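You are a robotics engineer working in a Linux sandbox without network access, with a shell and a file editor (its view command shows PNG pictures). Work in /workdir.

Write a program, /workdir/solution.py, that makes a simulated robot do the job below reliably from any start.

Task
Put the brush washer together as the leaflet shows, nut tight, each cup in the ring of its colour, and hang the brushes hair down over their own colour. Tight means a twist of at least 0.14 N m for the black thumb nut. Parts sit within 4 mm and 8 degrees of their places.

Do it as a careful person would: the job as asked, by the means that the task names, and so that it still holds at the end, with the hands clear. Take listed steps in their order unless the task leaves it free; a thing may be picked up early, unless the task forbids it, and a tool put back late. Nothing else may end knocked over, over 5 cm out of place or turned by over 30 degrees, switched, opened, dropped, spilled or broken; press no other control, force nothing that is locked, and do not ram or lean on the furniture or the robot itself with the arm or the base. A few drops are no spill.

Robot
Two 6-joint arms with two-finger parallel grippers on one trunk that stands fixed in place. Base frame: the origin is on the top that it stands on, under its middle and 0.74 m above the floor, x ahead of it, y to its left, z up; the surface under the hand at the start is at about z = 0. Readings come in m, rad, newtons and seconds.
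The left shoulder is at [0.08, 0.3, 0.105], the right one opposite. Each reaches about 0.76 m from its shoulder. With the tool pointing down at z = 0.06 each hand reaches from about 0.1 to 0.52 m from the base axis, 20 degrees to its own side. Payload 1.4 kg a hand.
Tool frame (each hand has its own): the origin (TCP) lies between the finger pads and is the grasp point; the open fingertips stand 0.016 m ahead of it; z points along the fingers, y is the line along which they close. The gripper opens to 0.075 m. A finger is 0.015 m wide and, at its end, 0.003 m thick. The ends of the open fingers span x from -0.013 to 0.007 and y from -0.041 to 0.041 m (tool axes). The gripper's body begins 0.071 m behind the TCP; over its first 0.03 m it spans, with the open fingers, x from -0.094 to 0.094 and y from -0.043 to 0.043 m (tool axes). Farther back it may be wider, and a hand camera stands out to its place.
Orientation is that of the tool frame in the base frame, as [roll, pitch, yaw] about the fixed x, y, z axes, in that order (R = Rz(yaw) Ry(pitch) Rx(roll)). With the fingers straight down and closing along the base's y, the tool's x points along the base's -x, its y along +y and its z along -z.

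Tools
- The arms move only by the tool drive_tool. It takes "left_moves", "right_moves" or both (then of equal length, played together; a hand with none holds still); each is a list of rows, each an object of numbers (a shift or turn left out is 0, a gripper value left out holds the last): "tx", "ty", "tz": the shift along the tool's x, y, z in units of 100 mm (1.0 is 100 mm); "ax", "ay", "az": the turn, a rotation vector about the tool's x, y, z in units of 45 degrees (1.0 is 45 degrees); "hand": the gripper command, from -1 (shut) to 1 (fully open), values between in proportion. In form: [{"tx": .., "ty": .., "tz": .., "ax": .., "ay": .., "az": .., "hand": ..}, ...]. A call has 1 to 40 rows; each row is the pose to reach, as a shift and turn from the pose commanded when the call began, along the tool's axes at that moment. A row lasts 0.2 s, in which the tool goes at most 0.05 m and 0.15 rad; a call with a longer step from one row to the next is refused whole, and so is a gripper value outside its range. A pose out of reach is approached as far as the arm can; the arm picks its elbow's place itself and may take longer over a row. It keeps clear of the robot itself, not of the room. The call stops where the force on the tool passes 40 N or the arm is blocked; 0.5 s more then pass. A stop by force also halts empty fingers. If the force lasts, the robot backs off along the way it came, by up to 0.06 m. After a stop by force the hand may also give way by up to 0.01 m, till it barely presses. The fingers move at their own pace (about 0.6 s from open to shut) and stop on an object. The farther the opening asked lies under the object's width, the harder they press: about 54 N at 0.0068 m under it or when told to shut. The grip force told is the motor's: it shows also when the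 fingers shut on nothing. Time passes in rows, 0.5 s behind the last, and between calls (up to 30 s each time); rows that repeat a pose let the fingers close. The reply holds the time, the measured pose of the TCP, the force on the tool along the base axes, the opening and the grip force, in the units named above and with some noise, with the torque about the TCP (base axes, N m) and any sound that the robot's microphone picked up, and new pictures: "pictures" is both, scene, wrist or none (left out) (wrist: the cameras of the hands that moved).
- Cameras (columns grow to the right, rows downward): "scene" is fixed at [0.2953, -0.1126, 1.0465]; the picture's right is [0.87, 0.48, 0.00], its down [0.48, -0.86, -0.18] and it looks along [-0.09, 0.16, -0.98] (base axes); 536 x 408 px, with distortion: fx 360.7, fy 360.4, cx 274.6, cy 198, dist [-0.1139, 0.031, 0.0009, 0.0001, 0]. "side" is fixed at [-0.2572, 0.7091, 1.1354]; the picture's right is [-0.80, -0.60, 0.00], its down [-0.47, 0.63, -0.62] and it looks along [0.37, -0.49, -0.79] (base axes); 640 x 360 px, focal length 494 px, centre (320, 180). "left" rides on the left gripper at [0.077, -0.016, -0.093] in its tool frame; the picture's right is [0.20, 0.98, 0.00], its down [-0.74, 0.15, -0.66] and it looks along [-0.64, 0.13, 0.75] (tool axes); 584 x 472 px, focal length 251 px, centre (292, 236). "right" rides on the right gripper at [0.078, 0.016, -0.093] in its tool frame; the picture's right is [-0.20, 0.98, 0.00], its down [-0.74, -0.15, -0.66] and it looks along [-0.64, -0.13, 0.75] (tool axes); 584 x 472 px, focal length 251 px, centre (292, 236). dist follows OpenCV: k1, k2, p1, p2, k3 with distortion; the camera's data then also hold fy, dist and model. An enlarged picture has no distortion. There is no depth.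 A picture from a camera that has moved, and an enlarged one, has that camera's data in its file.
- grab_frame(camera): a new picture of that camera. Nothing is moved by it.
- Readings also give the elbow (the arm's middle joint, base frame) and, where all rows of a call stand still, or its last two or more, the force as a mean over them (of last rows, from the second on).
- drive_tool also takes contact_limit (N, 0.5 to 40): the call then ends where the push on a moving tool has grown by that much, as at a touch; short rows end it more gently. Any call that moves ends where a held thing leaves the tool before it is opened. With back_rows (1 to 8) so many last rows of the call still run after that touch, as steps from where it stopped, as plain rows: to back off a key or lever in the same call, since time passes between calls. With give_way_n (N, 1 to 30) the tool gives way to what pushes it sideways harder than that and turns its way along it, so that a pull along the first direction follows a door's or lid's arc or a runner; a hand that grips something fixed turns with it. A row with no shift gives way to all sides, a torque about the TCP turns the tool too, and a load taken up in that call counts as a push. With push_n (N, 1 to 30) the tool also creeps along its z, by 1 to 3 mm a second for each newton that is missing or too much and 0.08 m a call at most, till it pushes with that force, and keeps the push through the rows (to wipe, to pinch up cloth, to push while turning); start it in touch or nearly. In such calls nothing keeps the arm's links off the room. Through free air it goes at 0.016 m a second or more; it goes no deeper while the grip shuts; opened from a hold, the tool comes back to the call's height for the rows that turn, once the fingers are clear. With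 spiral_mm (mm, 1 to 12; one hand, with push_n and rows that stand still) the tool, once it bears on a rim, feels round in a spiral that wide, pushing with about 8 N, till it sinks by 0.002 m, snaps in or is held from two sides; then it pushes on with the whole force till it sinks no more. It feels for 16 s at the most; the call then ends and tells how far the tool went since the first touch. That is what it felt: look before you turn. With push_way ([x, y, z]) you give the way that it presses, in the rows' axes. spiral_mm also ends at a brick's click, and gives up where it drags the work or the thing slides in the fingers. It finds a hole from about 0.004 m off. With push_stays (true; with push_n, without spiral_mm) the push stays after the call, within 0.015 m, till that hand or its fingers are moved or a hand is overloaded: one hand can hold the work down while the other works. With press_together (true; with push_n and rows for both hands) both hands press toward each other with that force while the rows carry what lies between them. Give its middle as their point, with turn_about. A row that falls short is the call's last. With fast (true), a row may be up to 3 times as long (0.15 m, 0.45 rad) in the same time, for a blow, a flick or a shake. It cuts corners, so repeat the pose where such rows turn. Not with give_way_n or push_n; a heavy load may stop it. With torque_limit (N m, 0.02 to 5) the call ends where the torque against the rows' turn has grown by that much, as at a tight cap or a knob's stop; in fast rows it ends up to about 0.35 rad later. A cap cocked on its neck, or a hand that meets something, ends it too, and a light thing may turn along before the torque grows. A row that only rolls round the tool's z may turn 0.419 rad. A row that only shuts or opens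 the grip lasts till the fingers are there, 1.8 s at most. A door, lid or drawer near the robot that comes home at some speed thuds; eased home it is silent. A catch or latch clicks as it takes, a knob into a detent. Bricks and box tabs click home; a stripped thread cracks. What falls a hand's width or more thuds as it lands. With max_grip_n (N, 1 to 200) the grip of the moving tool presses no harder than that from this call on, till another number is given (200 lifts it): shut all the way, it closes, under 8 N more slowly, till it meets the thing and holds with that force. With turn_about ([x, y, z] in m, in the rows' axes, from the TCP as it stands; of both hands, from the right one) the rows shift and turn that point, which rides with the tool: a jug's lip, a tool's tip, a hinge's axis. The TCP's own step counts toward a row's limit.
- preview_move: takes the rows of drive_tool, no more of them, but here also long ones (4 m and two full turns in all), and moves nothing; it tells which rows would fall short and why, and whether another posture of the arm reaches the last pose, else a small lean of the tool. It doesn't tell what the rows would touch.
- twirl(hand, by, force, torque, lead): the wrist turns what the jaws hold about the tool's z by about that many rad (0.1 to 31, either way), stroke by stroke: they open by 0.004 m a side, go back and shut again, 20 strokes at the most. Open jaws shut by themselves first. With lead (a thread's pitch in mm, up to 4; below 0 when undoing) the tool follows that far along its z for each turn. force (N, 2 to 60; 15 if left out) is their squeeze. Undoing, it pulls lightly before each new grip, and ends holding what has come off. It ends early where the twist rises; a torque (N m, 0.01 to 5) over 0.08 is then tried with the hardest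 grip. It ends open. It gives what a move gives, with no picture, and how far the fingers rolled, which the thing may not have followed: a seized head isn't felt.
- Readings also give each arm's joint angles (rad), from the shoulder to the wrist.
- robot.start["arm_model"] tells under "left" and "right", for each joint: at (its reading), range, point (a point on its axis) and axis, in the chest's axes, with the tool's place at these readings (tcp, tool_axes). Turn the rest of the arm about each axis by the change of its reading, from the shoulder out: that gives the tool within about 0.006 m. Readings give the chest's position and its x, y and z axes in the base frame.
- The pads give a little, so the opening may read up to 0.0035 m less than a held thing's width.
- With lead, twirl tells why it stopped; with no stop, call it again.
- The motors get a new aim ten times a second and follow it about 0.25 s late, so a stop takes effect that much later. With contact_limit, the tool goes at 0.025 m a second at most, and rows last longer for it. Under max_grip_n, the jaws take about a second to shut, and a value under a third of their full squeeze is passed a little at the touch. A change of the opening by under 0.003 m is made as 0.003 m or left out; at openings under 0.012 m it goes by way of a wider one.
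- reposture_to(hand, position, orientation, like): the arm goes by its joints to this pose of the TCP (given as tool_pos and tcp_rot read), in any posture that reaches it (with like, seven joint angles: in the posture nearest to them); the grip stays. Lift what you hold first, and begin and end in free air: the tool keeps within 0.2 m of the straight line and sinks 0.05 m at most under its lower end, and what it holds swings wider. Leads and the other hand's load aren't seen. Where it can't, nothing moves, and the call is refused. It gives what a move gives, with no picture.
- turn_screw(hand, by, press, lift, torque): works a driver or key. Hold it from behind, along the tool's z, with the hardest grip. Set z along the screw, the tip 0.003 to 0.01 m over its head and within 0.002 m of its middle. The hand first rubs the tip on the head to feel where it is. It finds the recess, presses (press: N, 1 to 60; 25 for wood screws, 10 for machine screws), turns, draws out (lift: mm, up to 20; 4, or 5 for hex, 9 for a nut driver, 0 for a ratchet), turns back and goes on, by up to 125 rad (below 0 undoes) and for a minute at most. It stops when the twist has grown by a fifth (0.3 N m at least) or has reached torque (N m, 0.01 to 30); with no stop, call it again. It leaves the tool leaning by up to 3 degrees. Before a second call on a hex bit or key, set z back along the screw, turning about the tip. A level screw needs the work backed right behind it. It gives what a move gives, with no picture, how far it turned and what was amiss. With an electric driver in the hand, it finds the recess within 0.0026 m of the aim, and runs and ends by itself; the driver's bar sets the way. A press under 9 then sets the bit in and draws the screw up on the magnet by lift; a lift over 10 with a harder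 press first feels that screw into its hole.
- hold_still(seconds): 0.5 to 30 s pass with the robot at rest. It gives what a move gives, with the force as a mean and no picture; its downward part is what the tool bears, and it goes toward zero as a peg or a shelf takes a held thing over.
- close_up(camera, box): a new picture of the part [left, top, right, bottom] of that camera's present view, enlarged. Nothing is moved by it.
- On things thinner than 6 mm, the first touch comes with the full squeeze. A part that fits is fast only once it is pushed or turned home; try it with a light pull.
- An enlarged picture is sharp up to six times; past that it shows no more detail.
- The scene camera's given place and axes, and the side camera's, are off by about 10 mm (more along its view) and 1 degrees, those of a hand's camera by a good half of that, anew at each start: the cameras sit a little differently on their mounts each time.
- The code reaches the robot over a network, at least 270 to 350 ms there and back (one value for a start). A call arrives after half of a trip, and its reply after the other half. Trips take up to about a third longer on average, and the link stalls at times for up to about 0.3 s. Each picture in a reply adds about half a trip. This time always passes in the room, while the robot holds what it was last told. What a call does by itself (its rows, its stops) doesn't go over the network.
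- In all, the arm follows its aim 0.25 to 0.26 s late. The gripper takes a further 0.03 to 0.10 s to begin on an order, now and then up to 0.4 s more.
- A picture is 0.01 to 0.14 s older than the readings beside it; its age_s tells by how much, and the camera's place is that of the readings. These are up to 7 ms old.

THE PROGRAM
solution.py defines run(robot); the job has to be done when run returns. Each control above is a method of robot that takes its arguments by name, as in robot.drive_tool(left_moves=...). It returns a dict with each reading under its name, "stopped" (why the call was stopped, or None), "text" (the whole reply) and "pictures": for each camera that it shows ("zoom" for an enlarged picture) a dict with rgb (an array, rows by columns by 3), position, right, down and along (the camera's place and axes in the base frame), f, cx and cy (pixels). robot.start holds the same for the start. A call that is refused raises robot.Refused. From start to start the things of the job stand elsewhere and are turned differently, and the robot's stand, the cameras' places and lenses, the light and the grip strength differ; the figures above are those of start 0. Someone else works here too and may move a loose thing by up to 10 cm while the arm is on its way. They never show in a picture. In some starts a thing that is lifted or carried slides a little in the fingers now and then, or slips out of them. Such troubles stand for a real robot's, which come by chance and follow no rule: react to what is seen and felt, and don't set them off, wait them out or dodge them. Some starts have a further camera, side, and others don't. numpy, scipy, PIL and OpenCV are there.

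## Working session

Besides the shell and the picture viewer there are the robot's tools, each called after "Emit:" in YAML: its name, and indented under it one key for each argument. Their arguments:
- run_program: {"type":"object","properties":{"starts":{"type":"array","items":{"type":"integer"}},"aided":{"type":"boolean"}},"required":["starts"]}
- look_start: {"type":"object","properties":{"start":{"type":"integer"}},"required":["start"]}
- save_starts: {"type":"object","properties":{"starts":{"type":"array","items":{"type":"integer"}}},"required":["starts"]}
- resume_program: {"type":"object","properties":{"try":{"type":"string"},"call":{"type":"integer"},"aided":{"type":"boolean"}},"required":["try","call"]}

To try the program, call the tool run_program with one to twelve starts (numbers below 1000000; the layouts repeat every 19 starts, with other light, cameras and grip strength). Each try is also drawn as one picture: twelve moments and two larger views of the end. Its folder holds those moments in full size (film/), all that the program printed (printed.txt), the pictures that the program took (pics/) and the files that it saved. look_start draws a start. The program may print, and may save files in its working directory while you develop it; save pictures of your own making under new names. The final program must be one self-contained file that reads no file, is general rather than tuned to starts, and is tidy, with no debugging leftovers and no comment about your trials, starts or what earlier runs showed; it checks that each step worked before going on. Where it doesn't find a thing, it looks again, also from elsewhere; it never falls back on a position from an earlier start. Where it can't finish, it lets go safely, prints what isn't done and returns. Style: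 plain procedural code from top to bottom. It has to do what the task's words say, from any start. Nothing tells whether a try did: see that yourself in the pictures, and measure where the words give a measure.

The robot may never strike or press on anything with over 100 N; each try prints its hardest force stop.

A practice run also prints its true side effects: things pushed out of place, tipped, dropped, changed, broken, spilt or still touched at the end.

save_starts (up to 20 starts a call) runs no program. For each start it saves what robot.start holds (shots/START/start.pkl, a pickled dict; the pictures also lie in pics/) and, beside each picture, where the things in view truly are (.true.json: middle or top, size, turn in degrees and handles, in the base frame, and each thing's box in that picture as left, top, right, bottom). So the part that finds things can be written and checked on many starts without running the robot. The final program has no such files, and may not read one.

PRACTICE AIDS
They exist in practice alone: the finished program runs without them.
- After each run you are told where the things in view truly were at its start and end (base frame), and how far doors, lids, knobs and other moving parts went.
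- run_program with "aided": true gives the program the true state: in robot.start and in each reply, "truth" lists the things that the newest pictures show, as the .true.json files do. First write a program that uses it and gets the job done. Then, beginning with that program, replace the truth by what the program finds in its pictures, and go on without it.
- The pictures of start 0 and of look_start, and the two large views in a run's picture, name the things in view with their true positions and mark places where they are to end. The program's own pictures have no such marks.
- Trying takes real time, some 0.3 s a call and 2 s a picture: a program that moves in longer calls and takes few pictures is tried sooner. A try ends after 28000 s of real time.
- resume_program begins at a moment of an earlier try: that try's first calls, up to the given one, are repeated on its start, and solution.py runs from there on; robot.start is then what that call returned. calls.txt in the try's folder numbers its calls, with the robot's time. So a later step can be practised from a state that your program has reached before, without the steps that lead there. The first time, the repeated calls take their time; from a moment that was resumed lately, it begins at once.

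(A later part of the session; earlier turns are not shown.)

```bash
cd /workdir; cat src/4b_sight.py src/4c_find.py
```

```text
# ---------------------------------------------------------------- pictures

def camera_pose(picture):
    axes = np.array([picture["right"], picture["down"], picture["along"]]).T
    return frame(Rotation.from_matrix(axes).as_matrix(), picture["position"])


def view_of(picture, pose, own_hand=None):
    """A picture made ready for fitting, with the balls of the arms that stand in it."""
    balls = [placed_balls(tool_pose(hand), hand_balls(hand, ARMS[hand]["width"], camera=False))
             if hand == own_hand else robot_balls(hand, ARMS[hand]["q"], hand_balls(hand, ARMS[hand]["width"]))
             for hand in HANDS]
    return dict(image=cv2.GaussianBlur(picture["rgb"].astype(np.float32), (0, 0), 0.8), pose=pose,
                f=picture["f"], centre=np.array([picture["cx"], picture["cy"]]), balls=np.vstack(balls), slopes={})


def project(view, points):
    local = (points - view["pose"][:3, 3]) @ view["pose"][:3, :3]
    return view["centre"] + view["f"] * local[..., :2] / local[..., 2:].clip(0.01)


def in_picture(view, pixels, border=6):
    return ((pixels > border) & (pixels < np.array(view["image"].shape[1::-1]) - border)).all(-1)


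def enlarged(camera, pose, point, zoom):
    """Close-up of the part of the camera's picture round a point."""
    lens = CELL["lenses"][camera]
    size = lens["size"]
    corner = np.clip(project(dict(lens, pose=pose), point) - size / zoom / 2, 0, size - size / zoom)
    box = [*corner.tolist(), *(corner + size / zoom).tolist()]
    return CELL["robot"].close_up(camera=camera, box=box)["pictures"]["zoom"]


def hand_view(hand, point=None, zoom=1.6):
    """A new picture of the hand's camera: all of it, or enlarged round a point."""
    arm = ARMS[hand]
    if point is None:
        picture = CELL["robot"].grab_frame(camera=hand)["pictures"][hand]
    else:
        picture = enlarged(hand, tool_pose(hand) @ arm["mount"], point, zoom)
    arm["q"] = angles(shifted(camera_pose(picture) @ np.linalg.inv(MOUNTS[hand]), -SHOULDERS[hand]))
    return view_of(picture, tool_pose(hand) @ arm["mount"], hand)


def framed_view(hand, points, most=5):
    """A new picture of the hand's camera, enlarged as far as all these points stay in it."""
    lens = dict(CELL["lenses"][hand], pose=tool_pose(hand) @ ARMS[hand]["mount"])
    pixels = project(lens, points).clip(0, lens["size"])
    low, high = pixels.min(0), pixels.max(0)
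    ray = np.r_[((low + high) / 2 - lens["centre"]) / lens["f"], 1]
    return hand_view(hand, carry(lens["pose"], ray), np.clip((lens["size"] / (1.25 * (high - low) + 20)).min(), 1.1, most))


def scene_view(point=None):
    """A new picture of the scene camera: enlarged round a point, or all of it pieced together."""
    if point is not None:
        return view_of(enlarged("scene", CELL["scene"], point, 3), CELL["scene"])
    lens = CELL["lenses"]["scene"]
    size, (cx, cy) = lens["size"], 3 * lens["centre"]
    whole = dict(rgb=np.zeros((*(size[::-1] * 3), 3), np.float32), f=2.8 * lens["f"], cx=cx, cy=cy)
    for corner in grid_of(*np.outer(size, [0.32, 0, 0.64])):
        box = [*corner.tolist(), *(corner + 0.36 * size).tolist()]
        tile = CELL["robot"].close_up(camera="scene", box=box)["pictures"]["zoom"]
        scale = whole["f"] / tile["f"]
        shift = [whole[c] - 0.5 - scale * (tile[c] - 0.5) for c in ("cx", "cy")]
        layer = cv2.warpAffine(np.dstack([tile["rgb"], np.ones(size[::-1])]).astype(np.float32),
                               np.c_[scale * np.eye(2), shift], tuple(3 * size))
        covered, filled = layer[..., 3] > 0.999, whole["rgb"].any(2)
        both = covered & filled
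        gain = np.median((whole["rgb"][both] + 1) / (layer[both, :3] + 1), 0) if both.any() else 1
        whole["rgb"][covered & ~filled] = gain * layer[covered & ~filled, :3]
    return view_of(whole, CELL["scene"])


def across_edges(view, points):
    """Pixels of the edge points, and the picture's directions across the edges, out of the thing."""
    pixels = project(view, points[:, :3])
    along, out = (project(view, points[:, :3] + 1e-6 * points[:, k:k + 3]) - pixels for k in (3, 6))
    normals = along[:, ::-1] * [1, -1] / (length(along)[:, None] + 1e-15)
    return pixels, normals * np.where(np.einsum("ij,ij->i", normals, out) < 0, -1, 1)[:, None]


def contrast(steps, shades):
    """How much the colour steps from outside to inside look like the expected ones."""
    return np.where(shades.any(-1), np.einsum("...c,...c->...", steps, shades), 0.45 * length(steps))


def scan(view, thing, trials, grain, keep=3, accept=lambda pose: True):
    """The poses whose outlines suit the picture best. trials: pairs of a pose and shifts for it."""
    trials = [(turn, shifts) for turn, shifts in trials if len(shifts)]
    if not trials:
        return []
    distance = length(trials[0][0][:3, 3] + trials[0][1].mean(0) - view["pose"][:3, 3])
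    blur = float(np.round(np.clip(0.6 * grain * view["f"] / distance, 1, 8)))
    if blur not in view["slopes"]:
        smooth = cv2.GaussianBlur(np.log(view["image"] + 30), (0, 0), blur)
        slopes = np.stack(np.gradient(smooth, axis=(1, 0)), 2) * -2.5 * blur
        slopes[[0, -1]] = slopes[:, [0, -1]] = 0
        view["slopes"][blur] = slopes
    slopes, limit = view["slopes"][blur], np.array(view["image"].shape[1::-1]) - 1
    found = []
    for turn, shifts in trials:
        cells = np.floor((shifts - shifts.min(0)) / max(0.1, distance / 5)) @ [1, 100, 0]
        for cell in np.unique(cells):
            best = shifts[cells == cell]
            middle = best.mean(0)
            points = outline(view, thing, shifted(turn, middle))
            normals = across_edges(view, points)[1]
            for part in (slice(0, None, max(1, len(points) // 22)), slice(None)):
                places = points[part, :3] + (best - middle)[:, None]
                column, row = np.moveaxis(project(view, places).clip(0, limit).astype(int), -1, 0)
                steps = (slopes[row, column] * normals[part, :, None]).sum(2)
                scores = np.tanh(contrast(steps, points[part, 9:]) / 0.12).mean(1)
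                order = np.argsort(-scores)[:max(40, len(best) // 25)]
                best, scores = best[order], scores[order]
            found += [(score, shifted(turn, shift)) for score, shift in zip(scores[:25], best)]
    poses = []
    for _, pose in sorted(found, key=lambda item: -item[0])[:1000]:
        if all(length(gap(pose, other) * [1, 1, 1, 0.04, 0.04, 0.04]) > 0.015 for other in poses) and accept(pose):
            poses.append(pose)
        if len(poses) == keep:
            break
    return poses


def nearest_edges(view, points, reach):
    """For each edge point: its pixel, the way across, how far off the picture's edge lies, and its strength."""
    pixels, normals = across_edges(view, points)
    offsets = np.arange(-reach - 1.5, reach + 1.6, 0.5)
    tracks = (pixels[:, None] + offsets[:, None] * normals[:, None] - 0.5).astype(np.float32)
    aside = (normals[:, None, ::-1] * [1.3, -1.3]).astype(np.float32)
    colours = sum(cv2.remap(view["image"], tracks + k * aside, None, cv2.INTER_LINEAR, borderMode=cv2.BORDER_REPLICATE)
                  for k in (-1, 0, 1)) / 3
    steps = (colours[:, :-4] - colours[:, 4:]) / (colours.mean(1, keepdims=True) + 30)
    strength = contrast(steps, points[:, None, 9:])
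    before, at, after, offsets = strength[:, :-2], strength[:, 1:-1], strength[:, 2:], offsets[3:-3]
    peaks = np.where((at >= before) & (at > after), np.tanh(at / 0.25), -1)
    pick = np.arange(len(points)), (peaks * (1 - 0.5 * (offsets / reach) ** 2)).argmax(1)
    bend = np.minimum(before[pick] - 2 * at[pick] + after[pick], -1e-6)
    off = offsets[pick[1]] + (0.25 * (before[pick] - after[pick]) / bend).clip(-0.5, 0.5)
    return pixels, normals, off, np.where(peaks[pick] > 0, at[pick], 0)


def fit(sights, pose, spread, pivot=None, solids=(), reach=3.0):
    """Move the pose until the outlines lie on the pictures' edges.

    sights: (view, thing) pairs. spread: how far the pose may be off, in mm and degrees, along and
    about the pivot's axes. Returns the pose and the share of the edge points that were met.
    """
    pivot = frame(p=pose[:3, 3]) if pivot is None else pivot
    held, x = np.linalg.inv(pivot) @ pose, np.zeros(6)
    # The seventh unknown is by how many pixels blur and glare make the thing look fatter.
    stiffness = np.diag(1 / np.r_[np.multiply(spread, [MM] * 3 + [DEG] * 3) + 1e-7, 0.7] ** 2)
    for step, share in enumerate((1, 1, 0.7, 0.5, 0.35, 0.25, 0, 0, 0)):
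        moved = pivot @ nudge(x)
        if step in (0, 3, 6):
            shown, total = [], 0
            for view, thing in sights:
                points = outline(view, thing, moved @ held)
                total += len(points)
                points = points[in_picture(view, project(view, points[:, :3]))
                                & ~hidden(points[:, :3], view["pose"][:3, 3], solids, view["balls"])]
                shown.append((view, points, np.linalg.inv(moved)))
            shown = [item for item in shown if len(item[1]) >= 10]
            if not shown:
                return pose, 0.0
        slopes, offs, weights, met = [], [], [], []
        for view, points, back in shown:
            D = moved @ back
            points = np.c_[carry(D, points[:, :3]), points[:, 3:6] @ D[:3, :3].T, points[:, 6:9] @ D[:3, :3].T, points[:, 9:]]
            scale = view["f"] * MM / np.median(length(points[:, :3] - view["pose"][:3, 3]))
            pixels, normals, off, strength = nearest_edges(view, points, max(2.0, 0.8 * scale, share * reach * scale))
            trials = [carry(pivot @ nudge(x + d) @ np.linalg.inv(moved), points[:, :3]) for d in 1e-5 * np.eye(6)]
            slopes.append(np.c_[np.einsum("knd,nd->nk", project(view, np.array(trials)) - pixels, normals) / 1e-5,
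                                points[:, 9:].any(1)])
            offs.append(off)
            weights.append(np.c_[np.tanh(strength / 0.1), 0 * off + max(0.6, 0.3 * scale, 0.4 * share * reach * scale)])
            met.append((strength > 0.035) & (np.abs(off) < max(1.3, 0.65 * scale)))
        slopes, offs, (trust, noise) = np.vstack(slopes), np.concatenate(offs), np.vstack(weights).T
        change = np.zeros(7)
        for _ in range(3):
            weight = 0.3 * trust / (noise ** 2 + (offs - slopes @ change) ** 2)
            change = np.linalg.solve(slopes.T * weight @ slopes + stiffness,
                                     slopes.T @ (weight * offs) - stiffness[:, :6] @ x)
        x = x + change[:6]
    met = np.concatenate(met)
    return pivot @ nudge(x) @ held, met.sum() / max(len(met), 0.25 * total, 16)


# ---------------------------------------------------------------- finding things

# core: height of the thing's middle on its axis; marks, shade, by: spots on it and how they stand
# out from the table; headings: the turns to try, in degrees; lies: height of the axis as it lies;
# beside: spots next to it that are darker than it.
LOOKS = {
    "base": dict(core=12, marks=[[-76, 0, 12], [38, 66, 12], [38, -66, 12], [-30, 0, 12]], shade="white", by=0.1,
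                 headings=np.arange(0, 360, 10)),
    "cup": dict(core=45, marks=[[0, 0, 45]], shade="white", by=0.0, headings=[0]),
    "grid": dict(core=7, marks=[[0, 0, 7]], shade="dark", by=0.08, headings=[0]),
    "nut": dict(core=16, marks=[[0, 0, 16]], shade="dark", by=0.08, headings=[0]),
    "hanger": dict(core=20, marks=[[52, 0, 10], [-26, 45, 10], [-26, -45, 10]], shade="white", by=0.12,
                   headings=np.arange(0, 120, 6)),
    "post": dict(core=55, marks=[[0, -8, 55], [0, -8, 10], [0, -8, 88]], shade="white", by=0.05,
                 beside=[[15, 0, 55], [-15, 0, 55], [0, 0, -7], [0, 0, 122], [15, 0, 10], [-15, 0, 10]],
                 headings=np.arange(0, 360, 4), lies=8),
    "brush": dict(core=90, marks=[[0, 0, 90], [0, 0, 60], [0, 0, 120]], shade=None, by=0.2,
                  headings=np.arange(0, 360, 5), lies=22),
}
GOOD_FITS = {"base": 0.5, "cup": 0.55, "grid": 0.62, "nut": 0.7, "hanger": 0.6, "post": 0.45, "brush": 0.62}


def core_of(kind, pose):
    return carry(pose, LOOKS[kind]["core"] * MM * UP)


def resting_poses(kind):
    """The thing at rest over the origin, turned every way."""
    look = LOOKS[kind]
    R = spin(2, np.array(look["headings"]) * DEG)
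    if "lies" not in look:
        return frame(R)
    R = R @ spin(1, 90 * DEG) @ spin(2, -90 * DEG)
    return frame(R, (look["lies"] * UP - look["core"] * R[:, :, 2]) * MM)


def turned_about(pose, point, angle):
    """The pose turned about the vertical through a point."""
    return frame(spin(2, angle), point) @ frame(p=-point) @ pose


def colours_at(view, points):
    pixels = project(view, points)
    column, row = pixels.clip(0, np.array(view["image"].shape[1::-1]) - 1).astype(int).T
    return np.log(view["image"][row, column] + 30)


def has_its_colour(view, thing, pose):
    """Whether a cup's rim or a brush's handle is of the right colour, or the post's shaft evenly grey."""
    kind = thing["kind"]
    if kind not in ("cup", "brush", "post"):
        return True
    heights = np.arange(52, 160, 3) if kind == "brush" else np.arange(10, 90, 3)
    spots = carry(pose, MM * (circle(26, 45, "any", 40)[:, :3] if kind == "cup" else np.outer(heights, UP)))
    spots = spots[in_picture(view, project(view, spots)) & ~hidden(spots, view["pose"][:3, 3], [], view["balls"])]
    if len(spots) < 5:
        return False
    colours = colours_at(view, spots)
    hues = colours @ np.array([SHADES[colour] for colour in COLOURS]).T
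    if kind == "post":
        dev_post(np.percentile(np.abs(hues).max(1), 75), np.percentile(length(np.diff(colours, axis=0)), 75))  #DEV
        return np.percentile(np.abs(hues).max(1), 75) < 0.3 and np.percentile(length(np.diff(colours, axis=0)), 75) < 0.2
    own = COLOURS.index(thing["colour"])
    return np.median(hues[:, own] - np.delete(hues, own, 1).max(1)) > (0 if kind == "cup" else 0.2)


def ends_like_the_post(view, pose):
    """Whether a lying bar ends where the post does, with the table showing on both sides of the stud."""
    flat = frame(spin(2, heading(pose[:3, 2])), pose[:3, 3])

    def stands_out(along, across):
        spots = grid_of(along, across, [0.0]) * MM
        aside = np.where(spots[:, 1:2] < 0, -1, 1) * [0, 0.022, 0] + spots * [1, 0, 1]
        return np.median(length(colours_at(view, carry(flat, spots)) - colours_at(view, carry(flat, aside))))

    body = stands_out(np.arange(10, 90, 5), [-5, -1, 1, 5])
    ends = max(stands_out([118, 121, 124, 127], [-6.5, 6.5]), stands_out([-13, -11, -9], [-5, -1, 1, 5]))
    return ends < 0.75 * body


def is_taken(name, pose):
    """Whether another thing of its kind is known to be at this pose."""
    kind = THINGS[name]["kind"]
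    return any(other != name and thing["kind"] == kind and thing["pose"] is not None
               and length(core_of(kind, thing["pose"]) - core_of(kind, pose)) < 0.02 for other, thing in THINGS.items())


def search(view, name, trials, grain, spread, guess=None):
    """Where the thing is in this view, going by trial poses and a guess; None if it isn't seen."""
    thing = THINGS[name]
    kind = thing["kind"]

    def possible(pose):
        from_above = abs(unit(view["pose"][:3, 3] - pose[:3, 3]) @ pose[:3, 2]) < 0.5 and guess is None
        return not is_taken(name, pose) and (kind != "post" or not from_above or ends_like_the_post(view, pose))

    def starts():
        yield from [] if guess is None else [guess]
        nearby = grid_of(np.arange(-6, 7), np.arange(-6, 7), [0]) * grain * 0.6
        twins = sum(other["kind"] == kind for other in THINGS.values())
        for pose in scan(view, thing, trials, grain, 3 + twins, possible):
            yield scan(view, thing, [(pose, nearby)], grain, 1)[0]

    best = (GOOD_FITS[kind], None)
    for start in starts():
        pivot = frame(p=core_of(kind, start))
        pose, share = fit([(view, thing)], start, spread, pivot, known_solids([name]), reach=1.5 * grain / MM)
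        dev_candidate(view, name, pose, share)  #DEV
        if share > best[0] and possible(pose) and has_its_colour(view, thing, pose):
            best = (share + 0.08 * (start is guess), pose)
        if best[0] > 0.85:
            break
    return best[1]


def table_spots(step):
    """Points on the table within reach of the arms."""
    spots = grid_of(np.arange(0.02, 0.69, step), np.arange(-0.45, 0.65, step), [0.0])
    if THINGS["leaflet"]["pose"] is not None:
        x, y, _ = carry(np.linalg.inv(THINGS["leaflet"]["pose"]), spots).T
        spots = spots[(x < 0) | (y > 0.2)]
    return spots[np.minimum(*[length(spots - SHOULDERS[hand]) for hand in HANDS]) < 0.7]


def search_table(view, name, unknown_height=False):
    """Look for the thing wherever the view shows the table."""
    thing = THINGS[name]
    look, spots = LOOKS[thing["kind"]], table_spots(0.003)
    spots = spots[in_picture(view, project(view, spots))]
    if not len(spots):
        return None
    shade = SHADES[look["shade"] or thing["colour"]]
    table = np.median(colours_at(view, spots), 0)
    for solid in known_solids([name]) if thing["kind"] != "brush" else []:
        for height in (0.004, 0.022):
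            spots = spots[distance_to(solid, spots + height * UP) > 0.003]
    turns, trials = resting_poses(thing["kind"]), []
    if "lies" in look:
        middle = colours_at(view, spots + carry(turns[0], np.array(look["marks"][0]) * MM)) - table
        grey = np.abs(middle @ np.array([SHADES["red"], SHADES["yellow"]]).T - 0.08).max(1) < 0.16
        spots = spots[(middle @ shade > look["by"]) & (grey | bool(thing["colour"]))]
    for turn in turns:
        likely, marks = spots, carry(turn, np.array(look["marks"]) * MM)
        for mark in marks:
            likely = likely[(colours_at(view, likely + mark) - table) @ shade > look["by"]]
        for spot in look.get("beside", []):
            step = colours_at(view, likely + marks[0]) - colours_at(view, likely + carry(turn, np.array(spot) * MM))
            likely = likely[step @ shade > 0.1]
        trials.append((turn, likely))
    height = 30 if unknown_height else 3 if "lies" in look else 0
    return search(view, name, trials, 0.003, [6, 6, height, 0.3, 0.3, 6 * (len(turns) > 1)])


def search_near(view, name, loose=False):
    """Look for the thing where it should be. loose: the camera's place is known only roughly."""
    kind, pose = THINGS[name]["kind"], THINGS[name]["pose"]
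    oriented = len(LOOKS[kind]["headings"]) > 1
    steps = np.arange(-0.02, 0.0201, 0.002)
    trials = [(turned_about(pose, core_of(kind, pose), turn * DEG), grid_of(steps, steps, [0.0]))
              for turn in ([0, -4, 4] if oriented else [0])]
    play = 5 if loose else 2.5 if is_lying(pose) else 1
    return search(view, name, trials, 0.002, [6, 6, play, 0.2 * play, 0.2 * play, 5 * oriented], pose)


def find_leaflet(view):
    shifts = grid_of(np.arange(0.4, 0.68, 0.007), np.arange(-0.2, 0.3, 0.007), [0.0])
    trials = [(frame(spin(2, turn * DEG)), shifts) for turn in range(-12, 13, 3)]
    fits = [fit([(view, THINGS["leaflet"])], start, [8, 8, 3, 1, 3, 3], reach=10)
            for start in scan(view, THINGS["leaflet"], trials, 0.008)]
    pose, share = max(fits, key=lambda item: item[1])
    dev_candidate(view, "leaflet", pose, share)  #DEV
    return pose if share > 0.4 else None


def note_pose(name, pose):
    """Remember where a thing is; what is seated on the base goes along with it."""
    if name == "base" and THINGS[name]["pose"] is not None:
        change = pose @ np.linalg.inv(THINGS[name]["pose"])
        for thing in THINGS.values():
            if thing["seated"]:
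                thing["pose"] = change @ thing["pose"]
    THINGS[name]["pose"] = pose


def level(pose, height=0.0):
    return frame(spin(2, heading(pose[:3, 0])), [*pose[:2, 3], height])


def note_rack():
    """The rack is known from the brushes that lie in it."""
    for thing in THINGS.values():
        if thing["kind"] == "brush" and thing["pose"] is not None:
            tip = frame(spin(2, heading(thing["pose"][:3, 2])), thing["pose"][:3, 3] * [1, 1, 0])
            CELL["rack"] += [block(half, 16, 0, top, tip @ frame(p=[x * MM, 0, 0]))
                             for x, half, top in ((85, 40, 5), (57, 4, 22), (114, 4, 22))]
```

```bash
cd /workdir; cat src/4a_outline.py src/5b_calib.py
```

```text
# ---------------------------------------------------------------- outlines

# An outline is a table of edge points in the thing's frame: place, direction along the edge,
# direction out of the thing, and the mix of red, green and blue that is stronger inside.
SHADES = {"red": [0.7, -0.7, 0], "yellow": [0, 0.7, -0.7], "blue": [-0.7, 0, 0.7], "warm": [0.7, 0, -0.7],
          "dark": [-0.05, -0.35, -0.6], "white": [1, 0, 0], "any": [0, 0, 0],
          "red on white": [0.2, -0.9, 0], "yellow on white": [0, 0.2, -0.9], "blue on white": [-0.9, 0, 0.2]}


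def edge_points(places, along, out, shade):
    return np.hstack(np.broadcast_arrays(places, along, out, np.array(SHADES[shade], float)))


def line(a, b, out, shade, count):
    a, b = np.array(a, float), np.array(b, float)
    return edge_points(np.linspace(a, b, count + 2)[1:-1], b - a, out, shade)


def spokes(turns):
    return np.c_[np.cos(turns), np.sin(turns), 0 * turns]


def circle(radius, height, shade, count):
    out = spokes(np.arange(count) * 2 * np.pi / count)
    return edge_points(radius * out + height * UP, np.cross(UP, out), out, shade)


def facing(points, eye):
    return np.einsum("ij,ij->i", eye - points[:, :3], points[:, 6:9]) > 0


def rim(eye, radius, bottom, top, shade, count, hollow=False):
    """The two half circles that bound a round wall as seen from the eye."""
    points = circle(radius, top, shade, count)
    if hollow:
        points[:, 6:9] *= -1
    near = facing(points, eye)
    points[near if eye[2] > bottom else ~near, 2] = bottom
    return points


def flanks(eye, profile, shade, count):
    """The two sides of a turned shape, given as (height, radius) pairs."""
    parts = []
    for (z0, r0), (z1, r1) in zip(profile, profile[1:]):
        z, r = np.linspace([z0, r0], [z1, r1], 2 * count + 1)[1::2].T
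        slope = (r1 - r0) / (z1 - z0)
        cosine = (r + slope * (eye[2] - z)) / max(length(eye[:2]), 1)
        for side in (-1, 1):
            out = spokes(heading(eye) + side * np.arccos(cosine.clip(-1, 1)))
            points = edge_points(r[:, None] * out + np.outer(z, UP), slope * out + UP, out, shade)
            parts.append(points[np.abs(cosine) < 0.95])
    return np.vstack(parts)


def band(eye, radius, height, way, shade):
    """The edge across a rod, on the side that faces the eye."""
    out = spokes(heading(eye) + np.linspace(-0.6, 0.6, 4))
    return edge_points(radius * out + height * UP, np.cross(UP, out), way * UP, shade)


def corners(across, height):
    return across / 3 ** 0.5 * spokes(np.arange(6) * 60 * DEG) + height * UP


def socket(across, height):
    ends = corners(across, height)
    return np.vstack([line(a, b, (a + b) * [1, 1, 0], "dark", 4) for a, b in zip(ends, np.roll(ends, 1, 0))])


def on_spokes(eye, part):
    """A part that stands 52 mm out on each of the three spokes."""
    parts = []
    for k in range(3):
        R, at = spin(2, k * 120 * DEG), 52 * spokes(np.array([k * 120 * DEG]))[0]
        points = part((eye - at) @ R, COLOURS[k])
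        parts.append(np.c_[points[:, :3] @ R.T + at, points[:, 3:6] @ R.T, points[:, 6:9] @ R.T, points[:, 9:]])
    return np.vstack(parts)


def base_outline(eye, _):
    def ring(eye, colour):
        shade = colour + " on white"
        outer = rim(eye, 32, 12, 18.5, shade, 36)
        filled = THINGS[colour + " cup"]["seated"]
        return outer if filled else np.vstack([outer, rim(eye, 28, 12, 18.5, shade, 24, hollow=True)])

    plate = circle(91.6, 12, "white", 72)
    parts = [plate[~facing(plate, eye * [0.6, 0.6, 1])], on_spokes(eye, ring)]
    return np.vstack(parts + [socket(16.4, 36)] * (not THINGS["post"]["seated"]))


def cup_outline(eye, thing):
    colour = thing["colour"]
    points = np.vstack([rim(eye, 25, 45, 45, colour, 40, hollow=True), rim(eye, 27, 0, 44.6, colour, 40),
                        flanks(eye, [(4, 27), (43, 27)], colour, 8)])
    return points[points[:, 2] > 14] if thing["seated"] else points


def grid_outline(eye, _):
    return np.vstack([rim(eye, 21.8, 0, 7.4, "dark", 40), rim(eye, 5.6, 40, 53.7, "dark", 12),
                      flanks(eye, [(41, 5.6), (53, 5.6)], "dark", 4), flanks(eye, [(22, 2.8), (38, 2.8)], "dark", 3)])


def nut_outline(eye, _):
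    boss = circle(7.5, 0, "dark", 16)
    return np.vstack([rim(eye, 13.7, 6, 16, "dark", 36), flanks(eye, [(7, 13.9), (15, 13.9)], "dark", 4),
                      circle(3, 16, "dark", 8), boss[facing(boss, eye)], flanks(eye, [(0.5, 7.5), (5, 7.5)], "dark", 2)])


def post_outline(eye, _):
    parts = [flanks(eye, [(115, 3), (125, 3)], "any", 3), band(eye, 2, 126, 1, "any")]
    for across, bottom, top, count in ((16, 3, 94, 10), (12, 96, 110.5, 3)):
        ends = corners(across, 0)
        faces = ends + np.roll(ends, 1, 0)
        seen = np.einsum("ij,ij->i", faces, eye - ends) > 0.25 * length(faces) * length(eye[:2])
        for k in range(6):
            if seen[k] or seen[(k + 1) % 6]:
                parts.append(line(ends[k] + bottom * UP, ends[k] + top * UP, np.cross(UP, eye), "any", count))
            if seen[k]:
                parts.append(line(ends[k] + top * UP, ends[k - 1] + top * UP, UP, "any", 2))
            if seen[k] and bottom < 10:
                parts.append(line(ends[k] + bottom * UP, ends[k - 1] + bottom * UP, UP, "any", 2))
    return np.vstack(parts)


def hanger_outline(eye, _):
    def head(eye, _):
        parts = []
        for side in (-1, 1):
            parts.append(circle(6.25, 10, "dark", 12) + np.r_[0, 15 * side, np.zeros(10)])
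            walls = np.vstack([line([-7, 27 * side, 10], [7, 27 * side, 10], [0, side, 0], "white", 3),
                               line([-33, 9 * side, 9.5], [-13, 9 * side, 9.5], [0, side, 0], "white", 4),
                               line([12 * side, 8, 10], [12 * side, 23, 10], [side, 0, 0], "white", 3),
                               line([12 * side, -8, 10], [12 * side, -23, 10], [side, 0, 0], "white", 3)])
            parts.append(walls[~facing(walls, eye)])
        return np.vstack(parts)

    return np.vstack([on_spokes(eye, head), socket(12.5, 20), circle(16.5, 20, "any", 18)])


def brush_outline(eye, thing):
    colour = thing["colour"]
    handle = [(79, 5.25), (102, 5.25), (125, 5.2), (148, 4.35), (167, 2.9)]
    return np.vstack([
        flanks(eye, [(3, 1.3), (9, 3.4), (16, 4.8), (23, 4.5)], "warm", 2), band(eye, 4.5, 24, 1, "warm"),
        flanks(eye, [(26, 4.6), (44, 5.2)], "any", 3), band(eye, 5.25, 48.5, -1, colour),
        flanks(eye, [(50, 5.25), (69, 5.25)], colour, 4), flanks(eye, [(72.5, 9.4), (75.5, 9.4)], "dark", 2),
        band(eye, 8.5 if eye[2] > 74 else 5.3, 71.5, -1, "dark"),
        band(eye, 8.5 if eye[2] < 74 else 5.3, 76.5, 1, "dark"),
        flanks(eye, handle, colour, 4), band(eye, 1.5, 170, 1, colour)])


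def leaflet_outline(*_):
    ends = carry(LEAFLET_LEAN, [[0, 210, 240], [0, 210, 0], [0, -210, 0], [0, -210, 240]])
    return np.vstack([line(a, b, a + b - 2 * ends.mean(0), "white", count)
                      for a, b, count in zip(ends, ends[1:], (18, 40, 18))])


def finger_outline(eye, thing):
    parts, half = [], thing["opening"] / MM / 2
    for side in (-1, 1):
        tip, bend, root, inner, back, heel = np.array(
            [[6.24, 3, 16], [7.83, 6.02, -11], [7.7, 21.45, -48], [6.24, 0, 16], [-6.24, 0, 16], [-38.3, 0, -30]]
        ) * [1, side, 1] + [0, side * half, 0]
        parts += [line(tip, bend, [0, side, 0], "dark", 8), line(bend, root, [0, side, 0], "dark", 9),
                  line(inner, tip, UP, "dark", 2)]
        if side * eye[1] < half - 4:
            parts.append(line(back, heel, [0, -side, 0], "dark", 14))
        if side * eye[1] < half - 12:
            parts.append(line(inner, back, [0, -side, 0], "dark", 3))
    return np.vstack(parts)


OUTLINES = {"base": base_outline, "cup": cup_outline, "grid": grid_outline, "nut": nut_outline,
            "post": post_outline, "hanger": hanger_outline, "brush": brush_outline,
            "leaflet": leaflet_outline, "fingers": finger_outline}


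def blocked_by(solid, points, eye):
    """Which of the points the solid hides from the eye."""
    at, round_, (a, b, bottom, top) = solid
    skin = 0.9 * MM
    start = (points - at[:3, 3]) @ at[:3, :3]
    way = (eye - points) @ at[:3, :3] + 1e-9
    cuts = [(np.array([[bottom + skin], [top - skin]]) - start[:, 2]) / way[:, 2]]
    if round_:
        square = np.einsum("ij,ij->i", way[:, :2], way[:, :2])
        middle = -np.einsum("ij,ij->i", start[:, :2], way[:, :2]) / square
        inside = (b - skin) ** 2 - length(start[:, :2] + middle[:, None] * way[:, :2]) ** 2
        cuts.append(middle + np.array([[-1], [1]]) * np.sqrt(inside.clip(0) / square))
    else:
        cuts += [(np.array([[skin - half], [half - skin]]) - start[:, k]) / way[:, k] for k, half in enumerate((a, b))]
    enter, leave = np.min(cuts, 1).max(0).clip(0), np.max(cuts, 1).min(0).clip(max=1)
    hit = leave > enter
    if round_ and a:
        hit &= np.maximum(*[length(start[:, :2] + t[:, None] * way[:, :2]) for t in (enter, leave)]) > a + skin
    return hit


def hidden(points, eye, solids, balls=()):
    hit = np.zeros(len(points), bool)
    for solid in solids:
        hit |= blocked_by(solid, points, eye)
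    if len(balls):
        way, to_ball = points - eye, balls[:, :3] - eye
        share = ((way @ to_ball.T) / length(way)[:, None] ** 2).clip(0, 1)
        hit |= (length(share[..., None] * way[:, None] - to_ball) < balls[:, 3]).any(1)
    return hit


def part_outline(view, thing, pose):
    """Edge points of the thing at this pose, in the base frame, but for those that it hides itself."""
    eye = (view["pose"][:3, 3] - pose[:3, 3]) @ pose[:3, :3]
    points = OUTLINES[thing["kind"]](eye / MM, thing)
    if thing["kind"] not in ("leaflet", "fingers", "post", "brush"):
        points = points[~hidden(points[:, :3] * MM, eye, SOLIDS[thing["kind"]])]
    R = pose[:3, :3]
    return np.c_[carry(pose, points[:, :3] * MM), points[:, 3:6] @ R.T, points[:, 6:9] @ R.T, points[:, 9:]]


def outline(view, thing, pose):
    """The thing's edge points; those of the base take in the cups that stand on it."""
    points, solids = [part_outline(view, thing, pose)], []
    if thing["kind"] == "base":
        for cup in THINGS.values():
            if cup["kind"] == "cup" and cup["seated"]:
                points.append(part_outline(view, cup, pose @ cup["seat"]))
                solids += solids_of("cup", pose @ cup["seat"])
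    points = np.vstack(points)
    return points[~hidden(points[:, :3], view["pose"][:3, 3], solids + solids_of("base", pose))] if solids else points


# ---------------------------------------------------------------- calibration

def calibrate_camera(hand):
    """Find how the camera sits on the hand from pictures of the fingers."""
    arm, sights = ARMS[hand], []
    for opening in (0.03, WIDEST):
        width = set_fingers(hand, opening)
        view = hand_view(hand, carry(tool_pose(hand), [0, 0, -0.008]), 1.25)
        sights.append((dict(view, pose=MOUNTS[hand], balls=()), dict(kind="fingers", opening=width)))
    steps = np.arange(-0.0165, 0.017, 0.0015)
    starts = [start for view, fingers in sights
              for start in scan(view, fingers, [(np.eye(4), grid_of(steps, steps, steps))], 0.001, keep=2)]
    fits = [fit(sights, start, [8, 8, 8, 0.5, 0.5, 0.5], np.eye(4), reach=2.5) for start in starts]
    seen, share = max(fits, key=lambda item: item[1])
    dev_note("fingers", hand, share, gap(np.eye(4), seen) / ([MM] * 3 + [DEG] * 3), views=sights, pose=seen)  #DEV
    if share < 0.6:
        raise Trouble(f"the {hand} camera does not show the fingers")
    arm["mount"] = np.linalg.inv(seen) @ MOUNTS[hand]


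def view_postures(hand, point, distances, tilts):
    """Joint angles at which the hand's camera shows the point over the fingers."""
    rng = CELL["rng"]
    R = pointing_down(rng.uniform(-np.pi, np.pi, 6000), rng.uniform(*tilts, 6000) * DEG) \
        @ spin(0, rng.uniform(-25, 25, 6000) * DEG)
    ahead = ARMS[hand]["mount"][:3, 3] + np.outer(rng.uniform(*distances, 6000), [-0.36, 0, 0.93])
    q = joints_for(hand, frame(R, point - np.einsum("nij,nj->ni", R, ahead)))
    q = q[(joint_room(q) > 0.1) & (q[:, 2] > STRETCHED) & (np.abs(q[:, 4]) < 1.3) & (np.abs(q[:, 5]) < 1.7)][:200]
    return q[clearance(hand, q, WIDEST, floor=HEADROOM) > 0.025] if len(q) else q


def viewpoints(hand, point, count, distances=(0.2, 0.3)):
    """Some postures to look at the point from, unlike each other."""
    q = view_postures(hand, point, distances, (-30, 50))
    if not len(q):
        raise Trouble("there is no place to look from")
    chosen = [q[length(q - READY).argmin()]]
    while len(chosen) < count:
        chosen.append(q[length((q[:, None] - chosen) * [2, 2, 2, 1.5, 1, 0.7]).min(1).argmax()])
    ordered = chosen[:1]
    for _ in chosen[1:]:
        ordered.append(min((c for c in chosen if not any(c is d for d in ordered)),
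                           key=lambda c: length(c - ordered[-1])))
    return ordered


def solve_arm(hand, sightings, mount):
    """Fit joint offsets, shoulder and camera to the base as seen from several postures. Returns the worst miss."""
    arm, base = ARMS[hand], THINGS["base"]["pose"]
    q, seen = (np.array(column) for column in zip(*sightings))
    spread = np.r_[np.array([0.5, 0.5, 1, 3, 1.5, 2.5]) * DEG, [0.01] * 3, [0.0006] * 3, [0.25 * DEG] * 3,
                   0.04, 0.04, 4 * DEG]
    noise = np.r_[0.0005, 0.0005, 0.0007, [0.25 * DEG] * 3]

    def unpack(x):
        x = x * spread
        return x[:6], SHOULDERS[hand] + x[6:9], mount @ nudge(x[9:15]), base @ nudge([*x[15:17], 0, 0, 0, x[17]])

    def misses(x):
        offsets, origin, camera, pose = unpack(x)
        at_ready = links(READY + offsets)[3][:3, 3] + origin - links(READY)[3][:3, 3] - SHOULDERS[hand]
        return np.r_[(gap(pose, shifted(links(q + offsets)[3], origin) @ camera @ seen) / noise).ravel(),
                     x, at_ready / 0.004]

    solution = least_squares(misses, np.zeros(len(spread)), max_nfev=30)
    arm["offsets"], arm["origin"], arm["mount"], pose = unpack(solution.x)
    note_pose("base", pose)
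    dev_note("solve", hand, len(q), np.abs(solution.fun[:6 * len(q)]).max(), arm["offsets"] / DEG, (arm["origin"] - SHOULDERS[hand]) / MM, solution.x[9:15], pose[:2, 3] / MM)  #DEV
    return np.abs(solution.fun[:6 * len(q)]).max()


def calibrate_arm(hand):
    """Look at the base from several sides to learn where the tool truly is at given readings."""
    arm, base = ARMS[hand], THINGS["base"]
    mount, sightings = arm["mount"], []
    arm.update(offsets=np.zeros(6), origin=SHOULDERS[hand])
    try:
        for q in viewpoints(hand, base["pose"][:3, 3], 5):
            travel(hand, q)
            view = hand_view(hand, base["pose"][:3, 3], 1.3)
            reach = 0.06 if len(sightings) < 2 else 0.03
            steps = np.arange(-reach, reach + 1e-6, 0.004)
            trials = [(turned_about(base["pose"], base["pose"][:3, 3], turn * DEG),
                       grid_of(steps, steps, np.arange(-2, 3) * reach / 4)) for turn in (-6, 0, 6)]
            pose = search(view, "base", trials, 0.004, [15, 15, 15, 5, 5, 5])
            if pose is None:
                raise Trouble("the base is not where it was")
            pose = fit([(view, base)], pose, [15, 15, 15, 5, 5, 5], reach=2)[0]
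            sightings.append((arm["q"], np.linalg.inv(view["pose"]) @ pose))
            if solve_arm(hand, sightings, mount) > 5:
                raise Trouble("the views of the base do not agree")
    except Trouble:
        arm.update(offsets=np.zeros(6), origin=SHOULDERS[hand], mount=mount)
        raise
```

```bash
cd /workdir; cat dev/harness.py dev/dog.py dev/lib.py dev/ed.py /tmp/skip.py /tmp/nut0.py; cat /tmp/e.py | head -20
```

```text
# ================================================================ dev harness
import pickle, time, json, os, traceback
np.set_printoptions(precision=1, suppress=True, linewidth=220)
DEV = dict(n=0, truth=[], clock=0, pics=0)
_log = open('log.txt', 'a', buffering=1)
def log(*a): print(f"[{DEV['n']} {DEV['clock']:.0f}s cpu{time.process_time():.0f}]", *[f'{x:.2f}' if isinstance(x, (float, np.floating)) else x for x in a], file=_log)
class Proxy:
    def __init__(s, r): s.r = r; s.start = r.start; s.Refused = r.Refused
    def __getattr__(s, k):
        def f(**kw):
            try: r = getattr(s.r, k)(**kw)
            except s.Refused as e:
                DEV['n'] += 1; log('REFUSED', k, e); raise
            DEV['n'] += 1; DEV['clock'] = r.get('clock', DEV['clock']); DEV['reply'] = r
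            assert DEV['n'] < 4000
            if r.get('truth'): DEV['truth'] = r['truth']; print(json.dumps([DEV['n'], r['truth']]), file=open('truth.txt', 'a'))
            print(DEV['n'], k, {a: (len(b) if a.endswith('moves') else b) for a, b in kw.items()}, '\n', r.get('text'), file=open('replies.txt', 'a'))
            return r
        return f
def dev_true(name, pose, raw=0):
    th = THINGS[name]; mid = dict(base=18, cup=22.5, grid=27, post=63, hanger=10, nut=8, brush=85)[th['kind']]
    c = carry(pose, mid * MM * UP); key = th['kind']
    T = [t for t in DEV['truth'] if key in t['name'].split()[-1] and (not th['colour'] or th['colour'] in t['name'])]
    if not T: return ''
    if key == 'hanger': c = carry(pose, 14 * MM * UP); P = [np.array(t['handles'][0]) for t in T]
    else: P = [np.array(t['centre']) for t in T]
    k = np.argmin([length(p - c) for p in P]); return (c - P[k], T[k]['tilt']) if raw else f"err{(c - P[k]) / MM} tilt{T[k]['tilt']}"
def dev_draw(view, items, tag):
    im = view['image'].clip(0, 255).astype(np.uint8)[:, :, ::-1].copy()
    for thing, pose in items:
        P = outline(view, thing, pose); u, n, off, st = nearest_edges(view, P, 2.5); hid = hidden(P[:, :3], view['pose'][:3, 3], [], view['balls'])
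        for p, o, s, h in zip(u, off, st, hid):
            if np.abs(p).max() < 5000: cv2.circle(im, tuple(np.round((p - .5) * 8).astype(int).tolist()), 8, (255, 0, 255) if h else (0, 255, 0) if s > .035 and abs(o) < 1.3 else (0, 0, 255), -1, cv2.LINE_AA, 3)
    cv2.putText(im, f"{DEV['n']} {tag}", (4, 16), 0, .55, (0, 255, 255), 1)
    cv2.imwrite(f"v{DEV['n']:04d}_{tag.replace(' ', '_')}.jpg", im)
def dev_keep(view, tag, **more):
    pickle.dump(dict(view=dict(view, image=view['image'].round().clip(0, 255).astype(np.uint8), slopes={}), ARMS=ARMS, THINGS=THINGS, rack=CELL['rack'], **more), open(f"s{DEV['n']:04d}_{tag.replace(' ', '_')}.pkl", 'wb'))
def dev_reply(hand, reply):
    if reply['stopped'] or np.abs(ARMS[hand]['aim'] - ARMS[hand]['q']).max() > 0.06 or 'sound' in reply['text']:
        log('  stop', hand, reply['stopped'], 'F', np.array(reply[hand + '_ft_force']), 'lag', (ARMS[hand]['aim'] - ARMS[hand]['q']) * 1e3, [l for l in reply['text'].split('\n') if 'sound' in l])
def dev_candidate(view, name, pose, share):
    DEV['view'] = view; print(DEV['n'], name, round(share, 2), pose[:3, 3] / MM, file=open('cands.txt', 'a'))
    if DEV.get('best', (0, 0, 0))[:2] != (DEV['n'], name) or share > DEV['best'][2]: DEV['best'] = (DEV['n'], name, share)
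def dev_note(*a, **k):
    log(*a)
    if a[0] == 'fingers': dev_draw(k['views'][0][0], [(k['views'][0][1], k['pose'])], 'fingers')
    if a[0] == 'solve': dev_draw(DEV['view'], [], 'solve')
def dev_survey(view):
    dev_draw(view, [(t, t['pose']) for t in THINGS.values() if t['pose'] is not None], 'survey'); dev_keep(view, 'survey')
    log('survey missing', [n for n, t in THINGS.items() if t['pose'] is None])
def dev_seen(name, before, pose):
    log('seen', name, DEV['best'][2], 'moved', (pose - before)[:3, 3] / MM, gap(before, pose)[3:] / DEG, dev_true(name, pose))
    dev_draw(DEV['view'], [(THINGS[name], pose)], 'seen ' + name); dev_keep(DEV['view'], 'seen', name=name, before=before, pose=pose, truth=DEV['truth'])
def dev_rel(name, pose):
    a, b = dev_true(name, pose, 1), dev_true('base', THINGS['base']['pose'], 1)
    return '' if a == '' or b == '' else f'rel{(a[0] - b[0]) / MM} tilt{a[1]}'
def dev_held(hand, views, pose, share, g):
    name = ARMS[hand]['holds']
    log('held', name, len(views), share, g / ([MM] * 3 + [DEG] * 3), dev_rel(name, pose), 'mytilt', np.arccos(min(1, pose[2, 2])) / DEG)
    b = THINGS['base']
    for k, view in enumerate(views): dev_draw(view, [(THINGS[name], pose)] + [(b, b['pose'])] * (len(views) > 1), f'held{k} ' + name); dev_keep(view, f'held{k}', name=name, hand=hand, pose=pose, truth=DEV['truth'])
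def dev_checked(views, name, pose, share, off):
    log('checked', name, len(views), share, off / ([MM] * 3 + [DEG]), dev_rel(name, pose))
    for k, view in enumerate(views): dev_draw(view, [(THINGS[name], pose)], f'check{k} ' + name); dev_keep(view, f'check{k}', name=name, pose=pose, truth=DEV['truth'])
def dev_trouble(name, trouble):
    log('TROUBLE', name, trouble)
    if 'view' in DEV: dev_draw(DEV['view'], [(t, t['pose']) for t in THINGS.values() if t['pose'] is not None and t['kind'] != 'leaflet'], 'trouble'); dev_keep(DEV['view'], 'trouble', name=name)
    DEV['troubles'] = DEV.get('troubles', 0) + 1
    if DEV['troubles'] > MAXTROUBLE: raise SystemError('too many troubles')
def dev_mark(tag):
    log('MARK', tag)
    pickle.dump((DEV['n'], ARMS, THINGS, {k: v for k, v in CELL.items() if k != 'robot'}), open(f"ck{DEV['n']:04d}.pkl", 'wb'))
    if STOP and STOP in tag: raise SystemError('stop at ' + tag)
def dev_post(*a): print("   post colour", np.round(a, 2).tolist(), file=open("cands.txt", "a"))
def dev_nut(hand):
    dev_mark('nut over stud'); raise SystemError('nut')
_run = run
def run(robot):
    robot = Proxy(robot)
    try:
        if not RESUME: return _run(robot)
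        import glob
        here = np.r_[[angles(frame(Rotation.from_euler('xyz', robot.start[h + '_tcp_rot']).as_matrix(), robot.start[h + '_tool_pos'] - SHOULDERS[h])) for h in HANDS]]
        def far(f):
            a = pickle.load(open(f, 'rb'))[1]; return np.abs(here - [a[h]['q'] for h in HANDS]).sum()
        f = min(sorted(glob.glob('/workdir/runs/' + RESUME + '/ck*.pkl'))[::-1], key=far); log('resume', f, far(f) * 1e3)
        DEV['n'], a, t, c = pickle.load(open(f, 'rb')); robot.start.setdefault('pictures', {}); robot.start['pictures'].setdefault('scene', dict(rgb=np.zeros((2, 2, 3)), f=1, cx=1, cy=1, right=[1, 0, 0], down=[0, 1, 0], along=[0, 0, 1], position=[0, 0, 0])); start_up(robot); fresh = {n: dict(host=x['host'], seat=x['seat']) for n, x in THINGS.items()}; [t[n].update(x) for n, x in fresh.items()]; [a[h].setdefault(k, v) for h in HANDS for k, v in ARMS[h].items()]; [t[n].setdefault(k, v) for n in t for k, v in THINGS[n].items()]; ARMS.update(a); THINGS.update(t); CELL.update(c, robot=robot); cv2.setNumThreads(1)
        if 'resumed' in globals(): return resumed(robot)
        print('left', assemble())
        for hand in HANDS: rest(hand)
    except SystemError as e: print('END', e); log('END', e)
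    except Exception: log(traceback.format_exc()); print(traceback.format_exc()[-600:])
    finally: log('finished')
import os as _o; _o.environ["OMP_NUM_THREADS"]="1"; _o.environ["OPENBLAS_NUM_THREADS"]="1"
import signal as _signal, os as _os
def _watchdog(*a):
    print('WATCHDOG', flush=True); _os._exit(3)
_signal.signal(_signal.SIGALRM, _watchdog); _signal.alarm(WATCH)
import json,time,sys,pickle,glob
for f in sorted(glob.glob('/workdir/src/[1-5]*.py')): exec(compile(open(f).read(),f,'exec'))
from mont import mont
np.set_printoptions(precision=2,suppress=True,linewidth=200); cv2.setNumThreads(1)
CAND=[]
def dev_candidate(view,name,pose,share): CAND.append((name,pose,share))
def unpack(v): return dict(v,image=v['image'].astype(np.float32),slopes={})
def lying(c,az,half,roll=0): 
    R=spin(2,az)@spin(1,np.pi/2)@spin(2,roll); return frame(R,np.array(c)-half*R[:,2])
def truths(s):
    T=json.load(open(f'/workdir/shots/{s}/pics/000_scene.true.json'))['things']; out={}
    for cam in ('side','left','right'):
        for t in json.load(open(f'/workdir/shots/{s}/pics/000_{cam}.true.json'))['things']:
            if not any(t['centre']==u['centre'] for u in T): T.append(t)
    for t in T:
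        kind=[k for k in ('base','cup','grid','post','hanger','nut','brush') if k in t['name']][0]; c=np.array(t['centre']); y=t['yaw']*DEG
        col=[k for k in COLOURS if k in t['name']]; name=(col[0]+' ' if col else '')+kind
        if kind in('grid','brush'): name+=' %d'%(1+sum(n.startswith(name) for n in out))
        if kind=='post': P=lying(c,y+np.pi,.063,np.pi/2)
        elif kind=='brush': P=lying(c,y-np.pi/2,.085)
        elif kind=='hanger': P=frame(spin(2,y+np.pi/2),np.array(t['handles'][0])*[1,1,0])
        else: P=frame(spin(2,y+np.pi/2),c*[1,1,0])
        out[name]=dict(kind=kind,pose=P,colour=col[0] if col else None)
    return out
def blank():
    THINGS.clear(); CELL.update(rack=[],rng=np.random.default_rng(0))
    for h in HANDS: ARMS[h]=dict(offsets=np.zeros(6),origin=SHOULDERS[h],mount=MOUNTS[h],q=RESTS[h],holds=None,width=.075)
    for n in ['leaflet','base']+[c+' cup' for c in COLOURS]+['grid 1','grid 2','grid 3','hanger']+[f'{c} brush {i}' for c in COLOURS for i in (1,2)]+['post','nut']:
        w=n.split(); THINGS[n]=dict(kind=[k for k in w if k in SOLIDS][0],colour=w[0] if w[0] in COLOURS else None,pose=None,seated=False)
def draw(view,items,im=None,size=1):
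    im=view['image'].clip(0,255).astype(np.uint8)[:,:,::-1].copy() if im is None else im
    for thing,pose in items:
        P=outline(view,thing,pose); u,n,off,st=nearest_edges(view,P,2.5); hid=hidden(P[:,:3],view['pose'][:3,3],[],view['balls'])
        for p,o,s,h in zip(u,off,st,hid):
            if np.abs(p).max()<5000: cv2.circle(im,tuple(np.round((p-.5)*8).astype(int).tolist()),8*size,(255,0,255) if h else (0,255,0) if s>.035 and abs(o)<1.3 else (0,0,255),-1,cv2.LINE_AA,3)
    return im
POST=[]
def dev_post(*a): POST.append(np.round(a,2))
import glob
def sub(a,b,n=1):
    F=[f for f in sorted(glob.glob('/workdir/src/*.py')) if a in open(f).read()]
    assert len(F)==1,(F,a); s=open(F[0]).read(); assert n==0 or s.count(a)==n,(s.count(a),a); open(F[0],'w').write(s.replace(a,b))
def between(a,b,new):
    """replace from the start of a up to (not including) b"""
    F=[f for f in sorted(glob.glob('/workdir/src/*.py')) if a in open(f).read()]
    assert len(F)==1,(F,a); s=open(F[0]).read(); i=s.index(a); j=s.index(b,i+1) if b else len(s); open(F[0],'w').write(s[:i]+new+s[j:])
def func(name,new):
    F=[f for f in sorted(glob.glob('/workdir/src/*.py')) if f'\ndef {name}(' in open(f).read()]
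    assert len(F)==1,(F,name); s=open(F[0]).read(); i=s.index(f'\ndef {name}(')+1; j=s.find('\n\n\n',i); j=len(s) if j<0 else j+3
    open(F[0],'w').write(s[:i]+(new.strip('\n')+'\n\n\n' if new.strip() else '')+s[j:])
def assemble():
    order = [name for name, thing in THINGS.items() if thing["host"] and thing["kind"] not in ("cup", "grid")]
    for name in order:
        if not THINGS[name]["seated"] and not fit_in(name):
            break
def tell(tag, hand):
    w = other_hand(hand); v = framed_view(w, body_of('hanger', THINGS['hanger']['pose'])); dev_draw(v, [], tag); dev_keep(v, tag, truth=DEV['truth'])
    T = {t['name']: t for t in DEV['truth']}
    b = np.array(T['brush washer base']['centre']); n = T.get('black thumb nut')
    log(tag, 'nut', n and (np.array(n['centre']) - b * [1, 1, 0]) / MM, n and n['yaw'], n and n['tilt'], 'top', (T['three-armed hanger']['handles'][0] - b)[:2] / MM, 'post', T['hexagonal post']['yaw'], 'hanger', T['three-armed hanger']['yaw'], 'base', b[:2] / MM, T['brush washer base']['yaw'], 'tool', (tool_pose(hand)[:3, 3] - THINGS['base']['pose'][:3, 3]) / MM, 'roll', ARMS[hand]['q'][5], 'w', ARMS[hand]['width'] / MM)
import sys; sys.path.insert(0,'/workdir/dev')
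from ed import *
sub('"brush": dict(at=[94, 132], below=10,','"brush": dict(at=[94, 132], below=7,')
func('search_near','''
def search_near(view, name, loose=False):
    """Look for the thing where it should be. loose: the camera's place is known only roughly."""
    kind, pose = THINGS[name]["kind"], THINGS[name]["pose"]
    oriented = len(LOOKS[kind]["headings"]) > 1
    steps = np.arange(-0.02, 0.0201, 0.002)
    trials = [(turned_about(pose, core_of(kind, pose), turn * DEG), grid_of(steps, steps, [0.0]))
              for turn in ([0, -4, 4] if oriented else [0])]
    play = 5 if loose else 2.5 if is_lying(pose) else 1
    return search(view, name, trials, 0.002, [6, 6, play, 0.2 * play, 0.2 * play, 5 * oriented], pose)
''')
func('search','''
def search(view, name, trials, grain, spread, guess=None):
    """Where the thing is in this view, going by trial poses and a guess; None if it isn't seen."""
    thing = THINGS[name]
    kind = thing["kind"]
```

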